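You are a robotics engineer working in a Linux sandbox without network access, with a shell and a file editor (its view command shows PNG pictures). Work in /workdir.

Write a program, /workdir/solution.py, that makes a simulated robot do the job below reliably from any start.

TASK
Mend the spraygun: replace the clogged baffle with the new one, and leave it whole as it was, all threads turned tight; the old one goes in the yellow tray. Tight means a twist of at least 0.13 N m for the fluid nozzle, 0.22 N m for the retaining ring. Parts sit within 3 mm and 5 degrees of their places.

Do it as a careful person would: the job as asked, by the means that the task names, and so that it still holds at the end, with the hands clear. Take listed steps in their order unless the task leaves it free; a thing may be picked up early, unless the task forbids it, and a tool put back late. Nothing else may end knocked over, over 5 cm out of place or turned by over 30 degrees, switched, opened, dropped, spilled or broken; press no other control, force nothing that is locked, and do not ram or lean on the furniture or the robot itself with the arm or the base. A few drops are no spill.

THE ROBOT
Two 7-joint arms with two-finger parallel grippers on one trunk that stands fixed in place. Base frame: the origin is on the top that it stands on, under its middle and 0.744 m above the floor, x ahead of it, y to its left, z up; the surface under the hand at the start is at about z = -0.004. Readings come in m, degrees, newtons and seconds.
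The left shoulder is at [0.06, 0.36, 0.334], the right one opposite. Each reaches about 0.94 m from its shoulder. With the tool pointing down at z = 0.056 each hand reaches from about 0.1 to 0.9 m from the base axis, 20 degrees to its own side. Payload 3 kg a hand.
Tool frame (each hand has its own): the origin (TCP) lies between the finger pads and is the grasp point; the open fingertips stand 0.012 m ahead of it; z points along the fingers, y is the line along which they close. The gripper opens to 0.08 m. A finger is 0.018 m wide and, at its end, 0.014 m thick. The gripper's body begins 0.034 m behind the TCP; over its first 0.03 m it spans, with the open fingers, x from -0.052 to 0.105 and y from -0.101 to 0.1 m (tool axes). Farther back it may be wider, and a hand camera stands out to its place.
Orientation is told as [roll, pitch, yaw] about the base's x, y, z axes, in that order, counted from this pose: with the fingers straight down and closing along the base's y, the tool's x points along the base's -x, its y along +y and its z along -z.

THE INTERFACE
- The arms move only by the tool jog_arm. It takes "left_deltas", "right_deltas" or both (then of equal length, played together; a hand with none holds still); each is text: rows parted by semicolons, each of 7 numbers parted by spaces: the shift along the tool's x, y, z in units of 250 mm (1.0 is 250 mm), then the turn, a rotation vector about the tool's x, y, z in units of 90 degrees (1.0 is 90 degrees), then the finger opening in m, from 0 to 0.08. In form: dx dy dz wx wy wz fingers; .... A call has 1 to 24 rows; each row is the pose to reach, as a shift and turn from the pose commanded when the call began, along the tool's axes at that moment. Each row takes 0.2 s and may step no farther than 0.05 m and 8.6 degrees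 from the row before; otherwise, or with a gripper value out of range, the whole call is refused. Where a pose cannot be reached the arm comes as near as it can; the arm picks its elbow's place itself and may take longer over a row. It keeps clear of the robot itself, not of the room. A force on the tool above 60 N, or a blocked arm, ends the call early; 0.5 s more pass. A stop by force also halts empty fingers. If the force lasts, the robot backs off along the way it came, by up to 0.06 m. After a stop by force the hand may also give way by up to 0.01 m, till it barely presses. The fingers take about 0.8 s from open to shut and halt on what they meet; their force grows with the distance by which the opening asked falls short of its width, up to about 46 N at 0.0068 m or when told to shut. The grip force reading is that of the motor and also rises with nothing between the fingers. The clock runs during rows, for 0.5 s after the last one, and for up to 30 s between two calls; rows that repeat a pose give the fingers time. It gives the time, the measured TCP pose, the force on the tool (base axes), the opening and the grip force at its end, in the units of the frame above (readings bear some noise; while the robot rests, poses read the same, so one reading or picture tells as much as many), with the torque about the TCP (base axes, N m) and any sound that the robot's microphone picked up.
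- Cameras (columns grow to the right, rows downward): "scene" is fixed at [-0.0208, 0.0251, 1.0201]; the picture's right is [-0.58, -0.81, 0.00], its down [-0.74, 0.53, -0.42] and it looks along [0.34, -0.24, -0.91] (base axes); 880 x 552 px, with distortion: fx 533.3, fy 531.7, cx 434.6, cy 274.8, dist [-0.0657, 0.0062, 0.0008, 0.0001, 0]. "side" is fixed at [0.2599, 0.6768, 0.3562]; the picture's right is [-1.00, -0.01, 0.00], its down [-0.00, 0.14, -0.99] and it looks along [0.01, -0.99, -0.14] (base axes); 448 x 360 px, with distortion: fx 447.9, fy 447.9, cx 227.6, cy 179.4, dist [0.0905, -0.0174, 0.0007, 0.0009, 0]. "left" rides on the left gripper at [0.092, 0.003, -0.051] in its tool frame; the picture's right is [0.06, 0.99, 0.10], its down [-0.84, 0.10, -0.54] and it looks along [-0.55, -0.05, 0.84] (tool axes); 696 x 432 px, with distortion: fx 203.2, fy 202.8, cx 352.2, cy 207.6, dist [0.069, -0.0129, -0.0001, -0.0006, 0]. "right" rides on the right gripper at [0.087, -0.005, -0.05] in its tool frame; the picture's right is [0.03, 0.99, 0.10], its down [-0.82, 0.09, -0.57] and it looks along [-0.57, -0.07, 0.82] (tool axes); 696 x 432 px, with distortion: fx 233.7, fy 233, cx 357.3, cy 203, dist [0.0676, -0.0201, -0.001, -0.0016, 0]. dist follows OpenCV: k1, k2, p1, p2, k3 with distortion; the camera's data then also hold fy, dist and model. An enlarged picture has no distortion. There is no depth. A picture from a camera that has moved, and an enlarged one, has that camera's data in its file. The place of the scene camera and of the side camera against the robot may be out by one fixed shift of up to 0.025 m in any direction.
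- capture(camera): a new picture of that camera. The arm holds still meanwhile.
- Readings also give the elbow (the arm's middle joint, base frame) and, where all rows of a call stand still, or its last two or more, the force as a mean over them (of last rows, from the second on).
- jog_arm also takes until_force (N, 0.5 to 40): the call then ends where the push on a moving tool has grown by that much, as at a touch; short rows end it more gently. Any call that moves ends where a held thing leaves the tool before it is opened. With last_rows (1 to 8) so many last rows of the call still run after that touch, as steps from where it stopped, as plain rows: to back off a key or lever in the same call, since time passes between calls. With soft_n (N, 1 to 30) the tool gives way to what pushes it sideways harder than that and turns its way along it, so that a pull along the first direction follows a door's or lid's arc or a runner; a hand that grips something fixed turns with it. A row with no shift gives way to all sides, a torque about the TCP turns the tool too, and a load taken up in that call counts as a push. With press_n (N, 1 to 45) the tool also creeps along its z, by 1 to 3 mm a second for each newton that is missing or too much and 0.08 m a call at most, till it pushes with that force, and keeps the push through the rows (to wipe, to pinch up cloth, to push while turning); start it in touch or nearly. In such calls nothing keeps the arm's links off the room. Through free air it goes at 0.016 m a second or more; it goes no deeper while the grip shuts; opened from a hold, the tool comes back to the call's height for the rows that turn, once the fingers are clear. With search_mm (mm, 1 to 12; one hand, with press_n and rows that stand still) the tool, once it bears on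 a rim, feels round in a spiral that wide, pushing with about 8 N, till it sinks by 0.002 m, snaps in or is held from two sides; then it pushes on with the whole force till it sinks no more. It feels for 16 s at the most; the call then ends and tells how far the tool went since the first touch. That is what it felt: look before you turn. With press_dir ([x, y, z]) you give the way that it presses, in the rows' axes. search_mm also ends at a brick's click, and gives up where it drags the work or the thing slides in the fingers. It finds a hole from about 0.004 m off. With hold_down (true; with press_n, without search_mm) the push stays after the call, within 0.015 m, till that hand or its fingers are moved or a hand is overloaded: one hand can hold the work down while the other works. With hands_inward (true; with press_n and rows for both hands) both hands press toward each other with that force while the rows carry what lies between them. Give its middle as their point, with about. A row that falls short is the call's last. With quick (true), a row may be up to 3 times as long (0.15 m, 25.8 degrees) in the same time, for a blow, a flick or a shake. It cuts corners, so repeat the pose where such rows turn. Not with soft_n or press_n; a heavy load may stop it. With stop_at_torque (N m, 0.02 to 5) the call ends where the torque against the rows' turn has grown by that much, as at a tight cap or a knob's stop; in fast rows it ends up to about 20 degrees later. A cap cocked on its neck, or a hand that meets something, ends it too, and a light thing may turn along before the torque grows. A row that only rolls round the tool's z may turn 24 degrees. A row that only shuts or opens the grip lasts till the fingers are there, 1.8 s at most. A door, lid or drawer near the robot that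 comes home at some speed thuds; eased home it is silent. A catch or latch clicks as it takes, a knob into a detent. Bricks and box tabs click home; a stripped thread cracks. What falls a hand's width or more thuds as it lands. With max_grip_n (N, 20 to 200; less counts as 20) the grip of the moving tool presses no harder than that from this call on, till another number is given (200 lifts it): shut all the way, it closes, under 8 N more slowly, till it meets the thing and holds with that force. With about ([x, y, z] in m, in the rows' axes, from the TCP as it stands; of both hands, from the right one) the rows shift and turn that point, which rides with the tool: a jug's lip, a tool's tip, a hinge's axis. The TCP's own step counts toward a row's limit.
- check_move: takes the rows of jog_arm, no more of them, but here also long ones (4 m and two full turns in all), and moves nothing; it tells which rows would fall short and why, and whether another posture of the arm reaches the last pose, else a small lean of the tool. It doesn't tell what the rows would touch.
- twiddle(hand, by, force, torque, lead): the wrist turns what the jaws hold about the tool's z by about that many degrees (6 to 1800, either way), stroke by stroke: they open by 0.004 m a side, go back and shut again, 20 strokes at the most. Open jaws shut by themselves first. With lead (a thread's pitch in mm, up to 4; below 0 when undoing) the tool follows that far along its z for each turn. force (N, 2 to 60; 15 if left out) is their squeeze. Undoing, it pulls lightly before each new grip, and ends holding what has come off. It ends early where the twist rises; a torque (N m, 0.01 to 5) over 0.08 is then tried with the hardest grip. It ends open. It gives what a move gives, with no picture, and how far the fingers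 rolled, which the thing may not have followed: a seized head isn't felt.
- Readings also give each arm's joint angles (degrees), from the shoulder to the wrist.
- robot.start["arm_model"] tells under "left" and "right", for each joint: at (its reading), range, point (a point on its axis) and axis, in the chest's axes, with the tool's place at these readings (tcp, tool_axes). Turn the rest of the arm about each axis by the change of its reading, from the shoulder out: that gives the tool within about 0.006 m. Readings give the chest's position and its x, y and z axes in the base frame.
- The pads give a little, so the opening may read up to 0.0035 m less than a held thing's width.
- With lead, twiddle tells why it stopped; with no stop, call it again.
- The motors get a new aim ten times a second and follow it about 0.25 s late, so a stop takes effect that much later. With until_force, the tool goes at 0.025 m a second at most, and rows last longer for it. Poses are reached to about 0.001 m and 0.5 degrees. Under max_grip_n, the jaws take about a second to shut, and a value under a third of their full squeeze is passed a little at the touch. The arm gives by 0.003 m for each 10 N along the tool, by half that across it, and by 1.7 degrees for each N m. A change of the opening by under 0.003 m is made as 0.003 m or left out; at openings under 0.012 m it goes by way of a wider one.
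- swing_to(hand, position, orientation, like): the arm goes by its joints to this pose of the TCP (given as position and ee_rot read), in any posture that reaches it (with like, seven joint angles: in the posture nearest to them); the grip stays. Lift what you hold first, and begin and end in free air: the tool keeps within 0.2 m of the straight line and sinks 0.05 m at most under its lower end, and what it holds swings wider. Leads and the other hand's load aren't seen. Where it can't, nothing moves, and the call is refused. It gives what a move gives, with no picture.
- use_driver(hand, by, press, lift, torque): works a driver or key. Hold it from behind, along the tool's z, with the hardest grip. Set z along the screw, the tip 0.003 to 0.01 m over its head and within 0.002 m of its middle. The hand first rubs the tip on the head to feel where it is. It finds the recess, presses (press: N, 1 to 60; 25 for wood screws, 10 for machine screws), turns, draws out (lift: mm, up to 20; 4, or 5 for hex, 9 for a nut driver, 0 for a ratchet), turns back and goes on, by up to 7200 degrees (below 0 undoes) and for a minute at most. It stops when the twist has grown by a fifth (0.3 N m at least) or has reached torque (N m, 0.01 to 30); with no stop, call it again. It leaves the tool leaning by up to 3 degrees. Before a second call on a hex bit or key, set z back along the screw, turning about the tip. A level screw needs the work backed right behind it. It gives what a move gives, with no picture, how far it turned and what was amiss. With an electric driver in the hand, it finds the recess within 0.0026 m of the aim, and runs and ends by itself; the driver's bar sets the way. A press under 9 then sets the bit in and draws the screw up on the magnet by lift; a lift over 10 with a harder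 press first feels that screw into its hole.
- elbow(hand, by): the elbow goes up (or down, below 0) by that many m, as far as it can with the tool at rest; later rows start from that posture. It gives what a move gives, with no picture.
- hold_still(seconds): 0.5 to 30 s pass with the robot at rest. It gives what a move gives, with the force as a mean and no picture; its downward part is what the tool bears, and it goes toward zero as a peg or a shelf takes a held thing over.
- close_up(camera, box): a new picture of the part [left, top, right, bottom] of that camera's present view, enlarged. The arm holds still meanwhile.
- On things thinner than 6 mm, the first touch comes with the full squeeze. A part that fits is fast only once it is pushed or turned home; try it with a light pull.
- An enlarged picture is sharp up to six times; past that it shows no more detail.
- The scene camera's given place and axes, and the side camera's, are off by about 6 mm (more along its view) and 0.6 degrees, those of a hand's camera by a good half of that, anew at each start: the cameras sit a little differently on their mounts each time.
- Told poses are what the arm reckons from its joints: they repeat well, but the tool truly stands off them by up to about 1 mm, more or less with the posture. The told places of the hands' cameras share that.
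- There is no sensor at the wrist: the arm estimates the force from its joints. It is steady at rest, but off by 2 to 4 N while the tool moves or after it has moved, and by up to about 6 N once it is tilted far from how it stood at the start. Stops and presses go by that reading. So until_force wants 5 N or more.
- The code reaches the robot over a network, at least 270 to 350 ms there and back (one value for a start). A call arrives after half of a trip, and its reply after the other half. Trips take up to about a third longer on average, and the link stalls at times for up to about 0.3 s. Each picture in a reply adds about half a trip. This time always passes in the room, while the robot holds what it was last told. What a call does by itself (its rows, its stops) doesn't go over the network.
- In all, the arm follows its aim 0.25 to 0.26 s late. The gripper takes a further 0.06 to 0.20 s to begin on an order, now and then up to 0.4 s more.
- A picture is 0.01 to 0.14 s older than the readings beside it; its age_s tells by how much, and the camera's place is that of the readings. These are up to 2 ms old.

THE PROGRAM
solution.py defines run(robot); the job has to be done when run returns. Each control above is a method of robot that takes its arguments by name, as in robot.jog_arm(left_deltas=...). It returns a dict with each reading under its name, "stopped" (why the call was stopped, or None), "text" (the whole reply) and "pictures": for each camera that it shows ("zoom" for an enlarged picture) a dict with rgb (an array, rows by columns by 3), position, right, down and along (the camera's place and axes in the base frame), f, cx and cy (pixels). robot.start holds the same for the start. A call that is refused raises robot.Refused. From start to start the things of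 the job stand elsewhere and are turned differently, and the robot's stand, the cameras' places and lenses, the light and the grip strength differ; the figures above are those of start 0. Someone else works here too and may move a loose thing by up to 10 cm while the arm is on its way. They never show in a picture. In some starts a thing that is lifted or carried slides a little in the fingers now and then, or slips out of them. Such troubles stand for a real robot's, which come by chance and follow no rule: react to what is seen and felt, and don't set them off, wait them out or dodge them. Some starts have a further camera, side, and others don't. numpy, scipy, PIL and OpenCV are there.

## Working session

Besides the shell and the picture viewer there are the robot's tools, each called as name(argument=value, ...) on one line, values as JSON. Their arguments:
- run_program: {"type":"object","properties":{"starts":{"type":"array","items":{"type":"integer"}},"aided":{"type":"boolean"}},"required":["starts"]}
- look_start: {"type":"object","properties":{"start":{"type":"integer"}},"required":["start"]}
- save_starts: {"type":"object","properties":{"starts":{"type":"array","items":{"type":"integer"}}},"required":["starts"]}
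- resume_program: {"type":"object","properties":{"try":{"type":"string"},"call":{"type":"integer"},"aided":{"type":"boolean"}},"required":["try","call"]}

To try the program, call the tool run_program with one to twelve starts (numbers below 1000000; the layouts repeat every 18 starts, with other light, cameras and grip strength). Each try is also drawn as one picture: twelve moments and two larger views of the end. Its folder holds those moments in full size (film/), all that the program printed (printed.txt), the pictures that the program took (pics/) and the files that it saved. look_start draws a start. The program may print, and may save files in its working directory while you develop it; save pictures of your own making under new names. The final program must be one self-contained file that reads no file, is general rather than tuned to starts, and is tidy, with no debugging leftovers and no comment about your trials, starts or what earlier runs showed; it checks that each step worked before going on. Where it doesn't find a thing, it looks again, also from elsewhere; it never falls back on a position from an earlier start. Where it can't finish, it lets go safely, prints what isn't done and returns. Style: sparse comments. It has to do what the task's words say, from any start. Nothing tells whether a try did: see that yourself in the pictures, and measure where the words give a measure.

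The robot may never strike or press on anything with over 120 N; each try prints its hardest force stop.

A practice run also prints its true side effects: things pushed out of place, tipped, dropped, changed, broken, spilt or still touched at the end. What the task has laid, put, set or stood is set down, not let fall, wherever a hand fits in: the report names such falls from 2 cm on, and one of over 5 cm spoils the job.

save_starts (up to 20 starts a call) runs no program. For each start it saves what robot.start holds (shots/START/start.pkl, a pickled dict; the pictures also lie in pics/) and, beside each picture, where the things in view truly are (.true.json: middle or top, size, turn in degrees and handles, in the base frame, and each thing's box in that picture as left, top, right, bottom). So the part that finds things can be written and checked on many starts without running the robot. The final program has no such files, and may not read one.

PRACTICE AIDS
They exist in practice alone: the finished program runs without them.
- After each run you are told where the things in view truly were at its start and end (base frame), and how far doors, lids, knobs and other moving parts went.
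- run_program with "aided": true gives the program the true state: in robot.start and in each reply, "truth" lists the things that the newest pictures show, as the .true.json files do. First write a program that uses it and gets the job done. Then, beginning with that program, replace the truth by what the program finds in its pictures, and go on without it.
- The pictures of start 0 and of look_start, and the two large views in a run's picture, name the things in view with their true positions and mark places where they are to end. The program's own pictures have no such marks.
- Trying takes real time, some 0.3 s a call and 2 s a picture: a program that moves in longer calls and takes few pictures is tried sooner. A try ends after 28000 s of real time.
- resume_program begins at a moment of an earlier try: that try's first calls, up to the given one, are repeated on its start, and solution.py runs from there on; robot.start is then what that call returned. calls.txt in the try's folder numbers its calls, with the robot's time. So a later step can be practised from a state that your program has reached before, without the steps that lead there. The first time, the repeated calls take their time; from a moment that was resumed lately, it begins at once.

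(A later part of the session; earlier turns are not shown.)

run_program(starts=[203,59,77,95], aided=true)

```text
start 203: the program ran to its end; ended at 1190 s after 428 calls; force stops 0; side effects: none; picture: runs/046_start203/film.png
truly, at the start (base frame, m): baffle middle [0.257, -0.075, 0.0], turned 80.0 degrees; air cap middle [0.297, -0.081, 0.158], turned -87.0 degrees; retaining ring middle [0.297, -0.081, 0.137], turned -87.0 degrees; yellow tray top [0.276, -0.318, -0.001], turned -124.0 degrees; leaflet middle [0.503, -0.167, 0.137], turned -84.0 degrees; yellow tray middle [0.276, -0.318, 0.007], turned -124.0 degrees
truly, at the end (base frame, m): baffle middle [0.297, -0.081, 0.138], turned 128.0 degrees; air cap middle [0.297, -0.081, 0.158], turned -87.0 degrees; retaining ring middle [0.297, -0.081, 0.137], turned -64.0 degrees; clogged baffle middle [0.277, -0.321, 0.004], turned 138.0 degrees; yellow tray top [0.276, -0.318, -0.001], turned -124.0 degrees
done: find the gun
done: find the new baffle
done: take the retaining ring off
done: take the air cap off
done: take the fluid nozzle out
done: put the clogged baffle in the tray
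done: fit the new baffle
done: fit and tighten the fluid nozzle
done: fit the air cap
done: fit and tighten the retaining ring
done: see that the clogged baffle is in the tray

start 59: the program ran to its end; ended at 1294 s after 478 calls; force stops 0; side effects: none; picture: runs/046_start59/film.png
truly, at the start (base frame, m): baffle middle [0.257, -0.075, 0.0], turned 80.0 degrees; air cap middle [0.297, -0.081, 0.158], turned -87.0 degrees; retaining ring middle [0.297, -0.081, 0.137], turned -87.0 degrees; yellow tray top [0.276, -0.318, -0.001], turned -124.0 degrees; leaflet middle [0.503, -0.167, 0.137], turned -84.0 degrees; cleaner tin middle [0.599, 0.299, 0.061], turned -30.0 degrees
truly, at the end (base frame, m): baffle middle [0.296, -0.081, 0.138], turned -140.0 degrees; air cap middle [0.297, -0.081, 0.158], turned -87.0 degrees; retaining ring middle [0.297, -0.081, 0.137], turned -79.0 degrees; clogged baffle middle [0.28, -0.313, 0.004], turned -102.0 degrees; yellow tray top [0.276, -0.318, -0.001], turned -124.0 degrees
done: find the gun
done: find the new baffle
done: take the retaining ring off
done: take the air cap off
the new baffle did not go into its place; trying again
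the new baffle did not go into its place; trying again
done: take the fluid nozzle out
done: put the clogged baffle in the tray
done: fit the new baffle
done: fit and tighten the fluid nozzle
done: fit the air cap
done: fit and tighten the retaining ring
done: see that the clogged baffle is in the tray

start 77: the program ran to its end; ended at 1140 s after 398 calls; force stops 0; side effects: none; picture: runs/046_start77/film.png
truly, at the start (base frame, m): baffle middle [0.257, -0.075, 0.0], turned 80.0 degrees; air cap middle [0.297, -0.081, 0.158], turned -87.0 degrees; retaining ring middle [0.297, -0.081, 0.137], turned -87.0 degrees; yellow tray top [0.276, -0.318, -0.001], turned -124.0 degrees; leaflet middle [0.503, -0.167, 0.137], turned -84.0 degrees; cleaner tin middle [0.599, 0.3, 0.061], turned -30.0 degrees; yellow tray middle [0.276, -0.318, 0.007], turned -124.0 degrees
truly, at the end (base frame, m): baffle middle [0.297, -0.081, 0.138], turned 177.0 degrees; air cap middle [0.297, -0.081, 0.158], turned -86.0 degrees; retaining ring middle [0.297, -0.081, 0.137], turned -48.0 degrees; clogged baffle middle [0.276, -0.324, 0.004], turned 138.0 degrees; yellow tray top [0.276, -0.318, -0.001], turned -124.0 degrees
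done: find the gun
done: find the new baffle
done: take the retaining ring off
done: take the air cap off
done: take the fluid nozzle out
done: put the clogged baffle in the tray
done: fit the new baffle
done: fit and tighten the fluid nozzle
done: fit the air cap
done: fit and tighten the retaining ring
done: see that the clogged baffle is in the tray

start 95: the program ran to its end; ended at 831 s after 295 calls; force stops 0; side effects: none; picture: runs/046_start95/film.png
truly, at the start (base frame, m): baffle middle [0.257, -0.075, 0.0], turned 80.0 degrees; air cap middle [0.297, -0.081, 0.158], turned -87.0 degrees; retaining ring middle [0.297, -0.081, 0.137], turned -87.0 degrees; yellow tray top [0.276, -0.318, -0.001], turned -124.0 degrees; leaflet middle [0.503, -0.167, 0.137], turned -84.0 degrees; yellow tray middle [0.276, -0.318, 0.007], turned -124.0 degrees
truly, at the end (base frame, m): baffle middle [0.33, -0.082, 0.0], turned 38.0 degrees; air cap middle [0.189, 0.035, 0.011], turned -131.0 degrees; fluid nozzle middle [0.275, -0.317, 0.015], turned -9.0 degrees; retaining ring middle [0.14, -0.141, 0.007], turned 80.0 degrees; clogged baffle middle [0.276, -0.317, 0.004], turned -52.0 degrees; yellow tray top [0.276, -0.318, -0.001], turned -124.0 degrees
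done: find the gun
done: find the new baffle
done: take the retaining ring off
done: take the air cap off
done: take the fluid nozzle out
done: put the clogged baffle in the tray
the new baffle slipped out of the fingers; trying again
the new baffle slipped out of the fingers; trying again
no good grip was found on the new baffle; trying again
no good grip was found on the new baffle; trying again
no good grip was found on the new baffle; trying again
no good grip was found on the new baffle; trying again
no good grip was found on the new baffle; trying again
no good grip was found on the new baffle; trying again
no good grip was found on the new baffle; trying again
stopped: the new baffle could not be brought to its place
not done: fit the new baffle; fit and tighten the fluid nozzle; fit the air cap; fit and tighten the retaining ring; see that the clogged baffle is in the tray
```

```bash
cd /workdir; awk '/take the air cap off/,/take the fluid nozzle out/' runs/046_start59/debug.txt | cut -c1-190; echo ------; awk '/take the air cap off/,0' runs/046_start95/debug.txt | cut -c1-190
```

```text
[121] ## done: take the air cap off
[124] sight_loose baffle sup 0.80 o [256.9 -74.   -4.3] d [0.  0.1 0.1] lean 0.7 yaw 5.3 s 1.014 rng 0.26 n 27 t 0.5
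[127] reach_for new baffle right 145 0.004 [251.5 -73.7  12.6  -5.  -28.5] [-26.5 -32.3 117.4 168.9  30.6  -0.4  67.9] t 3.7
[128] sight_loose baffle sup 0.56 o [258.3 -75.1  -4. ] d [ 1.5 -1.   0.4] lean 0.6 yaw 10.3 s 1.014 rng 0.15 n 27 t 0.5
[132] shut right w 24.1 22.2 [252.9 -74.6  12.8]
[134] sight_in_hand baffle sup 0.30 o [ 9.2 -2.1 15.6] d [ 6.3 -2.1 -2. ] lean -39.7 yaw 160.9 s 1.014 rng 0.10 n 21 t 0.4
[135] sight_in_hand baffle sup 0.51 o [ 0.6  0.3 18.3] d [-2.3  0.3  0.7] lean -28.5 yaw 162.2 s 1.014 rng 0.11 n 42 t 0.7
[135] look_in_hand => o [ 2.9 -0.  17.5] lean -27.9 t 1.3
[138] carry Elsewhere 39 [317.1 173.5  12.5  90.  -27.9]
[140] sight_in_hand baffle sup 0.72 o [-7.8 -0.4 11.5] d [-10.7  -0.4  -6. ] lean -27.3 yaw 162.9 s 1.014 rng 0.11 n 21 t 0.3
[140] look_in_hand => o [-8.5 -0.1 11.9] lean -27.4
[143] feel right TOUCH [-0.1  0.2  6.2] [1.1 0.  1.4]
[145] feel right TOUCH [0.1 0.7 5.8] [ 0.4 -1.5  0.8]
[146] lower Elsewhere False off [ 0.5  1.  12.8] [317.  166.1   2.3  90.  -27.4]
[147] ## the new baffle did not go into its place; trying again
[148] sight_in_hand baffle sup 0.63 o [-5.9 -0.5  9.3] d [ 2.7 -0.4 -2.6] lean -27.6 yaw 162.7 s 1.014 rng 0.11 n 21 t 0.3
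[148] look_in_hand => o [-8.5 -0.4 11.1] lean -27.4
[150] carry Elsewhere 76 [260.7 187.    6.6 135.  -15.4]
[152] sight_in_hand baffle sup 0.34 o [-2.  -0.5 19.2] d [ 6.5 -0.1  8.1] lean -28.0 yaw 162.0 s 1.014 rng 0.11 n 21 t 0.4
[153] sight_in_hand baffle sup 0.11 o [-11.   -0.1  12.8] d [-2.5  0.2  1.7] lean -37.4 yaw 160.0 s 1.014 rng 0.12 n 42 t 0.6
[153] look_in_hand => o [-8.5 -0.4 11.1] lean -27.4 t 1.1
[156] feel right TOUCH [0.1 0.4 4. ] [-2.6 -0.1  1.1]
[162] feel right TOUCH [-0.  -0.1 13.5] [ 0.2 -0.5  0.8]
[164] feel right TOUCH [-0.6 -0.8 13.6] [-2.1  0.6  0.5]
[166] feel right TOUCH [ 0.5  0.6 13.4] [-0.8 -0.7  0.9]
[167] lower Elsewhere False off [-1.  -0.9  7.4] [260.7 187.    6.6 135.  -15.4]
[168] ## the new baffle did not go into its place; trying again
[169] sight_in_hand baffle sup 0.37 o [-0.9 -0.3 17.7] d [7.6 0.1 6.5] lean -15.2 yaw 166.9 s 1.014 rng 0.11 n 21 t 0.3
[169] look_in_hand => o [-0.5 -0.2 17.4] lean -15.3
[171] carry OnTable 231 [322.2 178.9  12.3 180.  -15.3]
[173] sight_in_hand baffle sup 0.44 o [ 0.1 -0.1 17.2] d [ 0.7  0.1 -0.3] lean -15.7 yaw 166.4 s 1.014 rng 0.11 n 21 t 0.4
[173] look_in_hand => o [-0.5 -0.1 17.6] lean -15.4
[177] feel right TOUCH [0.5 0.5 7.6] [ 0.2 -1.3  2.9]
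[177] lower OnTable True off [ 0.5  0.5 -0.4] [322.3 179.   12.4 180.  -15.4]
[180] sight_loose baffle sup 0.68 o [318.9 179.3  -4.1] d [ 1.2 -0.3  0.3] lean 0.4 yaw 13.2 s 1.014 rng 0.15 n 27 t 0.5
[183] sight_on_gun nozzle sup 0.57 o [296.8 -80.9 137.2] d [-0.2  0.   0.4] lean 0.1 yaw 111.7 s 1.014 rng 0.15 n 12 t 0.4
[187] reach_for fluid nozzle right 0 0.0 [296.8 -80.8 161.2  90.    0. ] [ 19.4 -26.   32.6 158.8  19.7  45.3 -55. ]
[188] sight_on_gun nozzle sup 0.56 o [296.7 -80.8 137.3] d [-0.3  0.   0.4] lean 0.0 yaw 111.8 s 1.014 rng 0.15 n 12 t 0.4
[192] twiddle right {'by': -1080, 'force': 60, 'lead': -1.0} (870.0, '') [296.5 -81.  163. ] w 26.3
[193] shut right w 16.6 32.5 [296.5 -81.  162.9]
[194] feel right TOUCH [ 0.  -0.1 -8. ] [-0.9 -0.7  2.5]
[195] twiddle right {'by': -1080, 'force': 60, 'lead': -1.0} (360.0, 'it has come off its thread and is still held') [296.4 -80.7 169.1] w 16.2
[197] sight_in_hand nozzle sup 0.51 o [-1.3  0.  25.3] d [-1.2  0.   1.4] lean -0.9 yaw -89.3 s 1.014 rng 0.11 n 21 t 0.4
[197] look_in_hand => o [-0.   0.2 24.1] lean -0.2
[199] carry InRest 167 [319.1 179.4  21.6 150.   -0.2]
[200] sight_loose baffle sup 0.78 o [319.1 179.8  -4.4] d [ 0.2  0.5 -0. ] lean 0.9 yaw 13.1 s 1.014 rng 0.16 n 27 t 0.5
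[201] sight_in_hand nozzle sup 0.52 o [-0.7  0.6 25.5] d [-0.6  0.4  1.3] lean -0.4 yaw -119.4 s 1.014 rng 0.11 n 21 t 0.4
[201] look_in_hand => o [-0.1  0.6 24.9] lean -0.2
[205] feel right TOUCH [-0.3  0.3  7.5] [ 0.1 -2.   0.1]
[205] lower InRest True off [-0.3  0.3  0.5] [319.6 180.2  22.1 150.   -0.2]
[208] sight_loose nozzle sup 0.45 o [318.2 181.4  -2.7] d [-0.9  1.6  0.1] lean 0.1 yaw 23.4 s 1.014 rng 0.16 n 75 t 0.9
[208] ## done: take the fluid nozzle out
------
[126] ## done: take the air cap off
[129] sight_loose baffle sup 0.76 o [257.4 -75.4  -5.2] d [-0.1 -0.5  0. ] lean 0.8 yaw 5.6 s 1.016 rng 0.26 n 27 t 0.5
[132] reach_for new baffle left 155 0.004 [251.9 -74.2  11.9 -10.  -31. ] [129.2  29.3 -56.2 146.9 -48.2   6.3 116.9] t 7.5
[133] sight_loose baffle sup 0.60 o [257.9 -74.8  -4.9] d [0.6 0.5 0.4] lean 0.4 yaw 7.0 s 1.016 rng 0.15 n 27 t 0.5
[137] shut left w 24.2 23.4 [252.3 -73.8  12.2]
[139] sight_in_hand baffle sup 0.58 o [ 5.   0.4 19.5] d [1.  0.4 2.1] lean -33.3 yaw 160.1 s 1.016 rng 0.11 n 21 t 0.4
[139] look_in_hand => o [ 4.1  0.1 20.2] lean -31.6
[142] carry Elsewhere 50 [377.1 201.3  14.1 -60.  -31.6] t 2.0
[144] sight_in_hand baffle sup 0.55 o [ 4.2  0.3 20.6] d [0.1 0.3 0.5] lean -32.6 yaw 163.1 s 1.016 rng 0.11 n 21 t 0.4
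[144] look_in_hand => o [ 4.1  0.4 20.6] lean -32.3
[148] feel left TOUCH [-0.5 -0.1  8.3] [ 0.2 -1.1 -0.1]
[148] lower Elsewhere True off [-0.5 -0.1  0.3] [376.7 201.5  14.4 -60.  -32.3]
[151] sight_loose baffle sup 0.58 o [379.5 196.3  -4.9] d [-0.7  1.3  0.3] lean 0.4 yaw -0.1 s 1.016 rng 0.15 n 27 t 0.5
[154] sight_on_gun nozzle sup 0.51 o [296.8 -80.8 136.1] d [-0.   0.   0.6] lean 0.1 yaw 120.6 s 1.016 rng 0.15 n 12 t 0.5
[158] reach_for fluid nozzle left 0 0.0 [ 296.8  -80.9  160.1 -105.     0. ] [-25.5  35.9  90.6 132.4 -44.1  57.1 -12.3]
[159] sight_on_gun nozzle sup 0.53 o [296.8 -80.9 136. ] d [-0.   0.   0.5] lean 0.2 yaw 120.5 s 1.016 rng 0.16 n 12 t 0.5
[166] twiddle left {'by': -1080, 'force': 60, 'lead': -1.0} (850.0, '') [296.6 -81.  162.3] w 26.4
[167] shut left w 16.4 28.9 [296.6 -80.9 162.3]
[168] feel left TOUCH [ 0.   0.1 -8. ] [0.7 0.2 0.5]
[169] twiddle left {'by': -1080, 'force': 60, 'lead': -1.0} (370.0, 'it has come off its thread and is still held') [297.2 -80.6 168.1] w 16.4
[171] sight_in_hand nozzle sup 0.55 o [-1.   0.1 24.6] d [-0.8  0.1  1. ] lean -0.6 yaw 70.4 s 1.016 rng 0.11 n 21 t 0.4
[171] look_in_hand => o [-0.2 -0.1 23.8] lean -0.1
[173] carry InRest 150 [379.5 196.6  20.5 -75.   -0.1]
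[174] sight_loose baffle sup 0.76 o [379.4 196.2  -5.2] d [-0.1 -0.2  0. ] lean 0.9 yaw 15.5 s 1.016 rng 0.17 n 27 t 0.5
[175] sight_in_hand nozzle sup 0.53 o [-0.5 -0.1 24. ] d [-0.3 -0.   0.2] lean -0.6 yaw 69.7 s 1.016 rng 0.11 n 21 t 0.4
[175] look_in_hand => o [-0.1 -0.2 23.6] lean -0.3
[179] feel left TOUCH [-0.1  0.1  8.3] [-0.3  0.5  0.7]
[179] lower InRest True off [-0.1  0.1  1.3] [379.5 196.7  20.  -75.   -0.3]
[182] sight_loose nozzle sup 0.39 o [380.  196.1  -3.5] d [ 0.6 -0.2  0.1] lean 0.0 yaw -2.9 s 1.016 rng 0.16 n 75 t 0.9
[182] ## done: take the fluid nozzle out
[185] sight_on_gun baffle sup 0.72 o [297.1 -80.9 133.4] d [ 0.2 -0.1 -0.5] lean 0.4 yaw 108.7 s 1.016 rng 0.15 n 11 t 0.4
[188] reach_for clogged baffle left 16 0.0 [ 297.2  -80.5  148.3 -105.   -10. ] [ 48.5  -0.8  12.  141.1  13.4  33.2 -55.4] t 2.1
[189] sight_on_gun baffle sup 0.67 o [297.3 -81.  133.5] d [ 0.4 -0.1 -0.4] lean 0.6 yaw 108.7 s 1.016 rng 0.15 n 11 t 0.4
[194] shut left w 24.5 23.2 [297.2 -80.6 148.6]
[196] sight_in_hand baffle sup 0.61 o [-0.1  0.4 16.1] d [-2.4  0.4  0.9] lean -10.4 yaw -4.4 s 1.016 rng 0.11 n 21 t 0.3
[196] look_in_hand => o [-0.3  0.3 16.3] lean -10.3
[198] carry InTray 14 [ 274.8 -317.    14.7  -75.   -10.3]
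[199] find_tray True (array([ 278. , -326. ,    6.8]), 52)
[200] sight_in_hand baffle sup 0.62 o [ 0.2  0.2 18.1] d [ 0.6 -0.1  1.8] lean -10.0 yaw -8.7 s 1.016 rng 0.11 n 21 t 0.3
[200] look_in_hand => o [-0.4  0.2 18.5] lean -9.8
[204] feel left TOUCH [ 0.5 -0.5  7.2] [0.2 0.3 1. ]
[204] lower InTray True off [ 0.5 -0.5 -0.8] [ 274.9 -316.7   17.   -75.    -9.8]
[207] sight_loose baffle sup 0.69 o [ 276.1 -317.7   -1.3] d [-0.4  2.9 -0. ] lean 0.4 yaw -6.5 s 1.016 rng 0.16 n 27 t 0.5
[207] ## done: put the clogged baffle in the tray
[210] sight_loose nozzle sup 0.37 o [379.6 196.2  -3.5] d [ 0.3 -0.1  0.1] lean 0.1 yaw 5.5 s 1.016 rng 0.15 n 75 t 1.0
[214] reach_for fluid nozzle left 5 0.0 [379.8 195.7  21.2 -75.   10. ] [ 34.5   4.5  -5.6 157.3 -15.7  25.8 -31.4] t 2.8
[215] sight_loose nozzle sup 0.41 o [379.9 196.3  -3.5] d [0.5 0.1 0.1] lean 0.0 yaw 1.1 s 1.016 rng 0.16 n 75 t 0.9
[222] shut left w 16.4 33.0 [379.6 196.2  21. ]
[224] sight_in_hand nozzle sup 0.49 o [-3.7  0.3 23.2] d [ 0.8  0.3 -0.9] lean 9.8 yaw 39.8 s 1.016 rng 0.11 n 21 t 0.4
[224] look_in_hand => o [-4.4  0.3 23.7] lean 9.8
[227] carry InRest 17 [ 276.4 -317.8   24.5 -255.     9.8] t 1.0
[228] sight_loose baffle sup 0.72 o [ 275.  -315.8   -1.2] d [-1.   1.9 -0. ] lean 0.7 yaw 23.3 s 1.016 rng 0.17 n 27 t 0.6
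[229] sight_in_hand nozzle sup 0.54 o [-3.6 -0.6 23.2] d [ 0.8 -0.9 -0.5] lean 10.1 yaw 42.2 s 1.016 rng 0.11 n 21 t 0.5
[229] look_in_hand => o [-4.4 -0.5 23.9] lean 9.9
[233] feel left TOUCH [-0.1  0.1  7.3] [-2.2  0.   2.3]
[233] lower InRest True off [-0.1  0.1  0.3] [ 274.6 -316.2   24.7 -255.     9.9]
[236] sight_loose nozzle sup 0.58 o [ 274.4 -315.9    0.6] d [-0.6 -0.1  0.2] lean 0.2 yaw 26.0 s 1.016 rng 0.16 n 75 t 1.0
[240] sight_loose baffle sup 0.75 o [379.2 196.5  -5.2] d [-0.1  0.2  0. ] lean 0.8 yaw 15.5 s 1.016 rng 0.15 n 27 t 0.6
[243] reach_for new baffle left 0 0.0 [379.1 196.6   9.1 -75.    0. ] [ 39.4   5.3 -10.9 162.9   5.8  12.  -52.4]
[244] sight_loose baffle sup 0.74 o [379.  196.2  -5.3] d [-0.2 -0.4 -0. ] lean 0.8 yaw 15.5 s 1.016 rng 0.16 n 27 t 0.5
[249] shut left w 24.5 23.0 [379.1 196.2   9.5]
[251] sight_in_hand baffle sup 0.58 o [-1.2  0.7 15. ] d [-1.3  0.7  0.3] lean -0.7 yaw 148.9 s 1.016 rng 0.11 n 21 t 0.4
[251] look_in_hand => o [ 0.2  0.6 14.1] lean -1.1
[253] ## the new baffle slipped out of the fingers; trying again
[258] sight_loose baffle sup 0.74 o [369.5 183.   -5.3] d [ -9.9 -14.1  -0. ] lean 0.7 yaw -9.4 s 1.016 rng 0.16 n 27 t 0.8
[261] reach_for new baffle left 0 0.0 [369.5 183.2   9.  -75.    0. ] [ 41.3   5.2 -10.3 163.2   4.5  11.7 -48.6]
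[262] sight_loose baffle sup 0.74 o [369.5 183.2  -5.2] d [-0.   0.1  0. ] lean 0.8 yaw 20.5 s 1.016 rng 0.16 n 27 t 0.5
[268] shut left w 24.5 23.9 [369.1 183.1   8.6]
[270] sight_in_hand baffle sup 0.58 o [-1.3  0.2 14.4] d [-1.3  0.2  0.4] lean -0.3 yaw 144.3 s 1.016 rng 0.11 n 21 t 0.4
[270] look_in_hand => o [ 0.1  0.1 13.4] lean -0.8
[272] ## the new baffle slipped out of the fingers; trying again
[277] sight_loose baffle sup 0.09 o [267.2   8.7   7.3] d [-60.4 -22.8  12.5] lean 90.0 yaw -166.6 s 1.016 rng 0.19 n 27 t 0.8
[281] sight_loose baffle sup 0.62 o [329.8 -82.5  -5.1] d [-0.2 -0.5  0.1] lean 0.4 yaw 23.2 s 1.016 rng 0.22 n 27 t 0.6
[284] sight_loose baffle sup 0.74 o [329.2 -82.5  -5.2] d [-0.6 -0.1  0. ] lean 0.9 yaw 22.8 s 1.016 rng 0.20 n 27 t 0.6
[284] fetch new baffle t 3.2
[284] ## no good grip was found on the new baffle; trying again
[286] sight_loose baffle sup 0.76 o [329.8 -82.3  -5.2] d [0.4 0.2 0. ] lean 0.8 yaw -7.3 s 1.016 rng 0.26 n 27 t 0.6
[286] fetch new baffle t 3.4
[286] ## no good grip was found on the new baffle; trying again
[287] sight_loose baffle sup 0.76 o [329.8 -82.3  -5.2] d [-0.1 -0.   0. ] lean 0.8 yaw -7.3 s 1.016 rng 0.26 n 27 t 0.6
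[287] fetch new baffle t 3.3
[287] ## no good grip was found on the new baffle; trying again
[288] sight_loose baffle sup 0.76 o [329.8 -82.3  -5.2] d [-0.1 -0.   0. ] lean 0.8 yaw 22.7 s 1.016 rng 0.26 n 27 t 0.5
[288] fetch new baffle t 3.3
[288] ## no good grip was found on the new baffle; trying again
[289] sight_loose baffle sup 0.76 o [329.8 -82.3  -5.2] d [-0.1 -0.   0. ] lean 0.8 yaw 22.7 s 1.016 rng 0.26 n 27 t 0.4
[289] fetch new baffle t 2.8
[289] ## no good grip was found on the new baffle; trying again
[290] sight_loose baffle sup 0.75 o [329.8 -82.3  -5.2] d [-0.1 -0.   0. ] lean 0.8 yaw -7.3 s 1.016 rng 0.26 n 27 t 0.5
[290] fetch new baffle t 3.1
[290] ## no good grip was found on the new baffle; trying again
[291] sight_loose baffle sup 0.76 o [329.8 -82.3  -5.2] d [-0.1 -0.   0. ] lean 0.7 yaw 22.7 s 1.016 rng 0.26 n 27 t 0.5
[291] fetch new baffle t 2.8
[291] ## no good grip was found on the new baffle; trying again
[292] sight_loose baffle sup 0.75 o [329.8 -82.3  -5.2] d [-0.1 -0.   0. ] lean 0.7 yaw 22.7 s 1.016 rng 0.26 n 27 t 0.5
[292] ## stopped: the new baffle could not be brought to its place
[292] ## not done: fit the new baffle; fit and tighten the fluid nozzle; fit the air cap; fit and tighten the retaining ring; see that the clogged baffle is in the tray
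[295] cpu 206.621280972
```

```bash
cd /workdir && P=runs/046_start59/fit; python3 dev/mont.py /tmp/m.png 4 400 $P/0134* $P/0135* $P/0140* $P/0148* $P/0152* $P/0153* $P/0169* $P/0173*; ls runs/046_start95/pics | tail -30; sed -n 1,200p dev/src/b_shapes.py
```

```text
298_zoom.json
298_zoom.png
306_zoom.json
306_zoom.png
314_zoom.json
314_zoom.png
315_scene.json
315_scene.png
316_left.json
316_left.png
317_right.json
317_right.png
318_zoom.json
318_zoom.png
321_zoom.json
321_zoom.png
323_zoom.json
323_zoom.png
324_zoom.json
324_zoom.png
326_zoom.json
326_zoom.png
327_zoom.json
327_zoom.png
328_zoom.json
328_zoom.png
330_zoom.json
330_zoom.png
331_zoom.json
331_zoom.png
# ---------------------------------------------------------------- shapes

def circle(radius, centre, spacing):
    angles = np.linspace(0, 2 * np.pi, max(6, round(2 * np.pi * radius / spacing)), endpoint=False)
    out = np.column_stack([np.cos(angles), np.sin(angles), 0 * angles])
    return centre + radius * out, np.cross(UP, out)


def joined(curves):
    return tuple(np.vstack(column) for column in zip(*curves))


class Shape:
    """Turned parts, in mm: anticlockwise outlines of (radius, height), drawn lines and convex lumps."""

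    CELL, SPACING = 0.2, 1.2

    def __init__(self, outlines, lines=(), lumps=()):
        self.outlines = [np.array(outline, float) for outline in outlines]
        self.lines, self.lumps = list(lines), list(lumps)
        corners = np.vstack(self.outlines)
        self.radius, self.low = corners[:, 0].max(), corners[:, 1].min()
        self.high = max([corners[:, 1].max()] + [lump[:, 2].max() for lump in lumps])
        curves = [circle(r, UP * z, self.SPACING) for r, z in np.unique(corners, axis=0) if r > 0] + self.lines
        for lump in self.lumps:
            curves += [along_edges(lump[:4], self.SPACING), along_edges(lump[4:], self.SPACING)]
            curves += [along_edges(lump[i::4], self.SPACING, closed=False) for i in range(4)]
        self.creases = joined(curves)
        self.skin = np.vstack([circle(r, UP * z, 5)[0] for outline in self.outlines
                               for r, z in along_edges(outline, 4)[0]])
        self.planes = [ConvexHull(lump).equations for lump in self.lumps]
        section = np.zeros(self.cells(self.radius, self.high)[::-1] + 3, np.uint8)
        for outline in self.outlines:
            cv2.fillPoly(section, [self.cells(*outline.T).T.astype(np.int32)], 1)
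        self.section = cv2.erode(section, np.ones((3, 3))) > 0

    @classmethod
    def stack(cls, *layers):
        return cls([outline + (0, z) for shape, z in layers for outline in shape.outlines],
                   [(points + UP * z, tangents) for shape, z in layers for points, tangents in shape.lines],
                   [lump + UP * z for shape, z in layers for lump in shape.lumps])

    def cells(self, r, z):
        return np.rint([r / self.CELL, (z - self.low) / self.CELL + 2]).astype(int)

    def contains(self, points):
        column, row = self.cells(np.hypot(points[..., 0], points[..., 1]), points[..., 2])
        rows, columns = self.section.shape
        inside = self.section[np.clip(row, 0, rows - 1), np.minimum(column, columns - 1)]
        for planes in self.planes:
            inside |= (points @ planes[:, :3].T + planes[:, 3]).max(-1) < -0.15
        return inside

    def edges(self, eye):
        """Points and tangents of the creases and contours that can be seen from the eye."""
        curves = [self.creases]
        for outline in self.outlines:
            for (r0, z0), (r1, z1) in zip(outline, np.roll(outline, -1, axis=0)):
                cosine = (r0 + (r1 - r0) * (eye[2] - z0) / max(z1 - z0, 1e-6)) / max(np.hypot(*eye[:2]), 1e-6)
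                if z1 - z0 > 1.5 and abs(cosine) < 1:
                    for side in (-1, 1):
                        out = heading(bearing(eye) + side * np.degrees(np.arccos(cosine)))
                        curves.append(along_edges([r0 * out + UP * z0, r1 * out + UP * z1], self.SPACING, False))
        points, tangents = joined(curves)
        seen = self.seen(points, eye)
        return points[seen], tangents[seen]

    def seen(self, points, eye):
        marches = points[:, None] + unit(eye - points)[:, None] * np.geomspace(0.5, 55, 45)[:, None]
        return ~self.contains(marches).any(1)


class Wire:
    """A shape of lines alone, in mm."""

    def __init__(self, curves):
        self.creases = joined(curves)
        points = self.creases[0]
        self.radius, self.low, self.high = np.hypot(*points[:, :2].T).max(), points[:, 2].min(), points[:, 2].max()
        self.skin = points * [0.8, 0.8, 1]

    def edges(self, eye):
        return self.creases

    def seen(self, points, eye):
        return np.ones(len(points), bool)


class Body:
    """A shape at a place."""

    def __init__(self, shape, origin, axes=None, scale=1.0):
        self.shape, self.origin, self.scale = shape, np.array(origin, float), scale
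        self.axes = np.eye(3) if axes is None else axes

    def world(self, points):
        return self.origin + np.asarray(points) @ self.axes.T * self.scale * MM

    def local(self, points):
        return (points - self.origin) @ self.axes / (self.scale * MM)

    def contains(self, points):
        return self.shape.contains(self.local(points))

    def on_axis(self, height):
        return self.world(UP * height)

    @property
    def middle(self):
        return self.on_axis((self.shape.low + self.shape.high) / 2)

    @property
    def reach(self):
        return np.hypot(self.shape.radius, (self.shape.high - self.shape.low) / 2) * self.scale * MM

    @property
    def yaw(self):
        return bearing(self.axes[:, 0])

    @property
    def lean(self):
        return np.degrees(np.arccos(np.clip(self.axes[2, 2], -1, 1)))

    @property
    def bottom(self):
        return self.world(self.shape.creases[0])[:, 2].min()

    def moved(self, shift=(0, 0, 0), twist=(0, 0, 0), growth=0.0):
        """Shifted, and turned and grown about its middle."""
        rotation, middle = turn(twist), self.middle
        return Body(self.shape, middle + shift + rotation @ (self.origin - middle) * (1 + growth),
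                    rotation @ self.axes, self.scale * (1 + growth))

    def edges(self, view, screens=()):
        """The edges, in the shape's own frame, that are in the picture and behind no screen; none of them twice."""
        points, tangents = self.shape.edges(self.local(view.origin))
        world = self.world(points)
        seen = view.shows(world, 3)
        marches = world[:, None] + unit(view.origin - world)[:, None] * np.geomspace(0.001, 0.08, 30)[:, None]
        for screen in screens:
            seen &= ~screen.contains(marches).any(1)
        near = 0.55 * MM * view.focal[0] / view.range_to(self.middle)
        for first, second in sorted(KDTree(view.project(world)).query_pairs(near)):
            seen[second] &= not seen[first]
        return points[seen], tangents[seen]


def horn(side):
    return np.array([(side * x, y, z) for x, y, z in [
        (4.55, -4, 21.8), (11, -4, 21.8), (11, 4, 21.8), (4.55, 4, 21.8),
        (7.75, -2.7, 29.9), (10.5, -2.7, 29.9), (10.5, 2.7, 29.9), (7.75, 2.7, 29.9)]])


NECK_SHAPE = Shape([[(3.9, -14), (15.75, -14), (15.75, -10.5), (14.5, -10.5), (14.5, -1.2), (13.4, 0), (6.6, 0),
                     (6.6, 7), (5.65, 8), (3.9, 8)]])
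BAFFLE_SHAPE = Shape([[(7.1, 0), (12.35, 0), (12.35, 10.3), (7.1, 10.3)]],
                     [circle(1.05, 9.9 * heading(a) + UP * z, 1.2) for a in range(0, 360, 30) for z in (0, 10.3)])
NOZZLE_SHAPE = Shape([[(0, 0.2), (2.6, 0.2), (3.6, 1.2), (3.6, 8.7), (9.27, 8.7), (9.27, 11), (8.4, 11), (8.4, 21),
                       (6.3, 21), (1.1, 28.8), (0, 28.8)]],
                     [along_edges([8.55 * heading(a) + UP * z for z in (11, 21)], 1.2, False)
                      for a in range(15, 360, 30)])
CAP_SHAPE = Shape([[(10, 0), (13.8, 0), (13.8, 2.6), (12.2, 2.6), (12.2, 20.35), (10.85, 21.8), (2.5, 21.8),
                    (10, 13)]], lumps=[horn(1), horn(-1)])
RING_SHAPE = Shape([[(15.2, 0), (18.6, 0), (19.35, 0.9), (19.35, 20.6), (18.95, 21.9), (17.65, 23.4), (12.85, 23.4),
                     (12.85, 20.5), (15.2, 20.5)]])
BLOCK_SHAPE = Wire([along_edges(side * np.array(line), 2, closed=False) for side in (-1, 1) for line in (
    [(-22.5, 16.6, 0), (22.5, 16.6, 0)], [(25.75, -13.5, 0), (25.75, 13.5, 0)])]
    + [circle(4.7, 0 * UP, 0.7), circle(2.9, (19.1, 0, 1.1), 2), circle(2.9, (-19.1, 0, 1.1), 2)])
PAD_SHAPES = {side: Wire([along_edges(np.array(line) * [1, side, 1], 0.8, closed=False) for line in (
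    [(8.85, 8.6, -5.4), (8.85, 8.6, 7)], [(-8.3, 7.65, -6.5), (8.3, 7.65, -6.5)], [(8.4, 1, 8.8), (8.4, 7.6, 8.8)],
    [(-8.85, 0, 0), (-8.85, 0, -6.4), (-8.85, 7.2, -6.4)], [(8.85, 0, -6.4), (8.85, 7.2, -6.4)])]) for side in (-1, 1)}


class Colour(namedtuple("Colour", "hue span saturation brightness")):
    def mask(self, tones):
        hue, saturation, brightness = np.moveaxis(tones, -1, 0)
        return ((np.abs(wrap(hue - self.hue)) <= self.span) & (saturation == np.clip(saturation, *self.saturation))
                & (brightness == np.clip(brightness, *self.brightness)))


BLUE = Colour(215, 28, (0.42, 1), (0.05, 9))
BRASS = Colour(40, 26, (0.38, 1), (0.1, 9))
YELLOW = Colour(44, 16, (0.5, 1), (0.3, 9))
RED = Colour(0, 30, (0.28, 1), (0.1, 9))
WOOD = Colour(35, 50, (0.18, 1), (0.4, 9))
WHITE = Colour(0, 180, (0, 0.3), (1.1, 9))
STEEL = Colour(0, 180, (0, 0.45), (0.02, 9))
DARK = Colour(0, 180, (0, 0.5), (0.02, 0.62))
BARE = Colour(0, 180, (0, 0.14), (0.68, 1.25))

Thread = namedtuple("Thread", "pitch length torque")


class Part:
    """A thing to be found, and where it was last seen. Sizes are in mm, for a gun of scale 1.

    The jaws take it across width, down to the height tip. It bears on its face at the height foot, and
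    belongs at the height seat on the gun. It looks the same after a turn by period, and can rest at the leans.
    """
```

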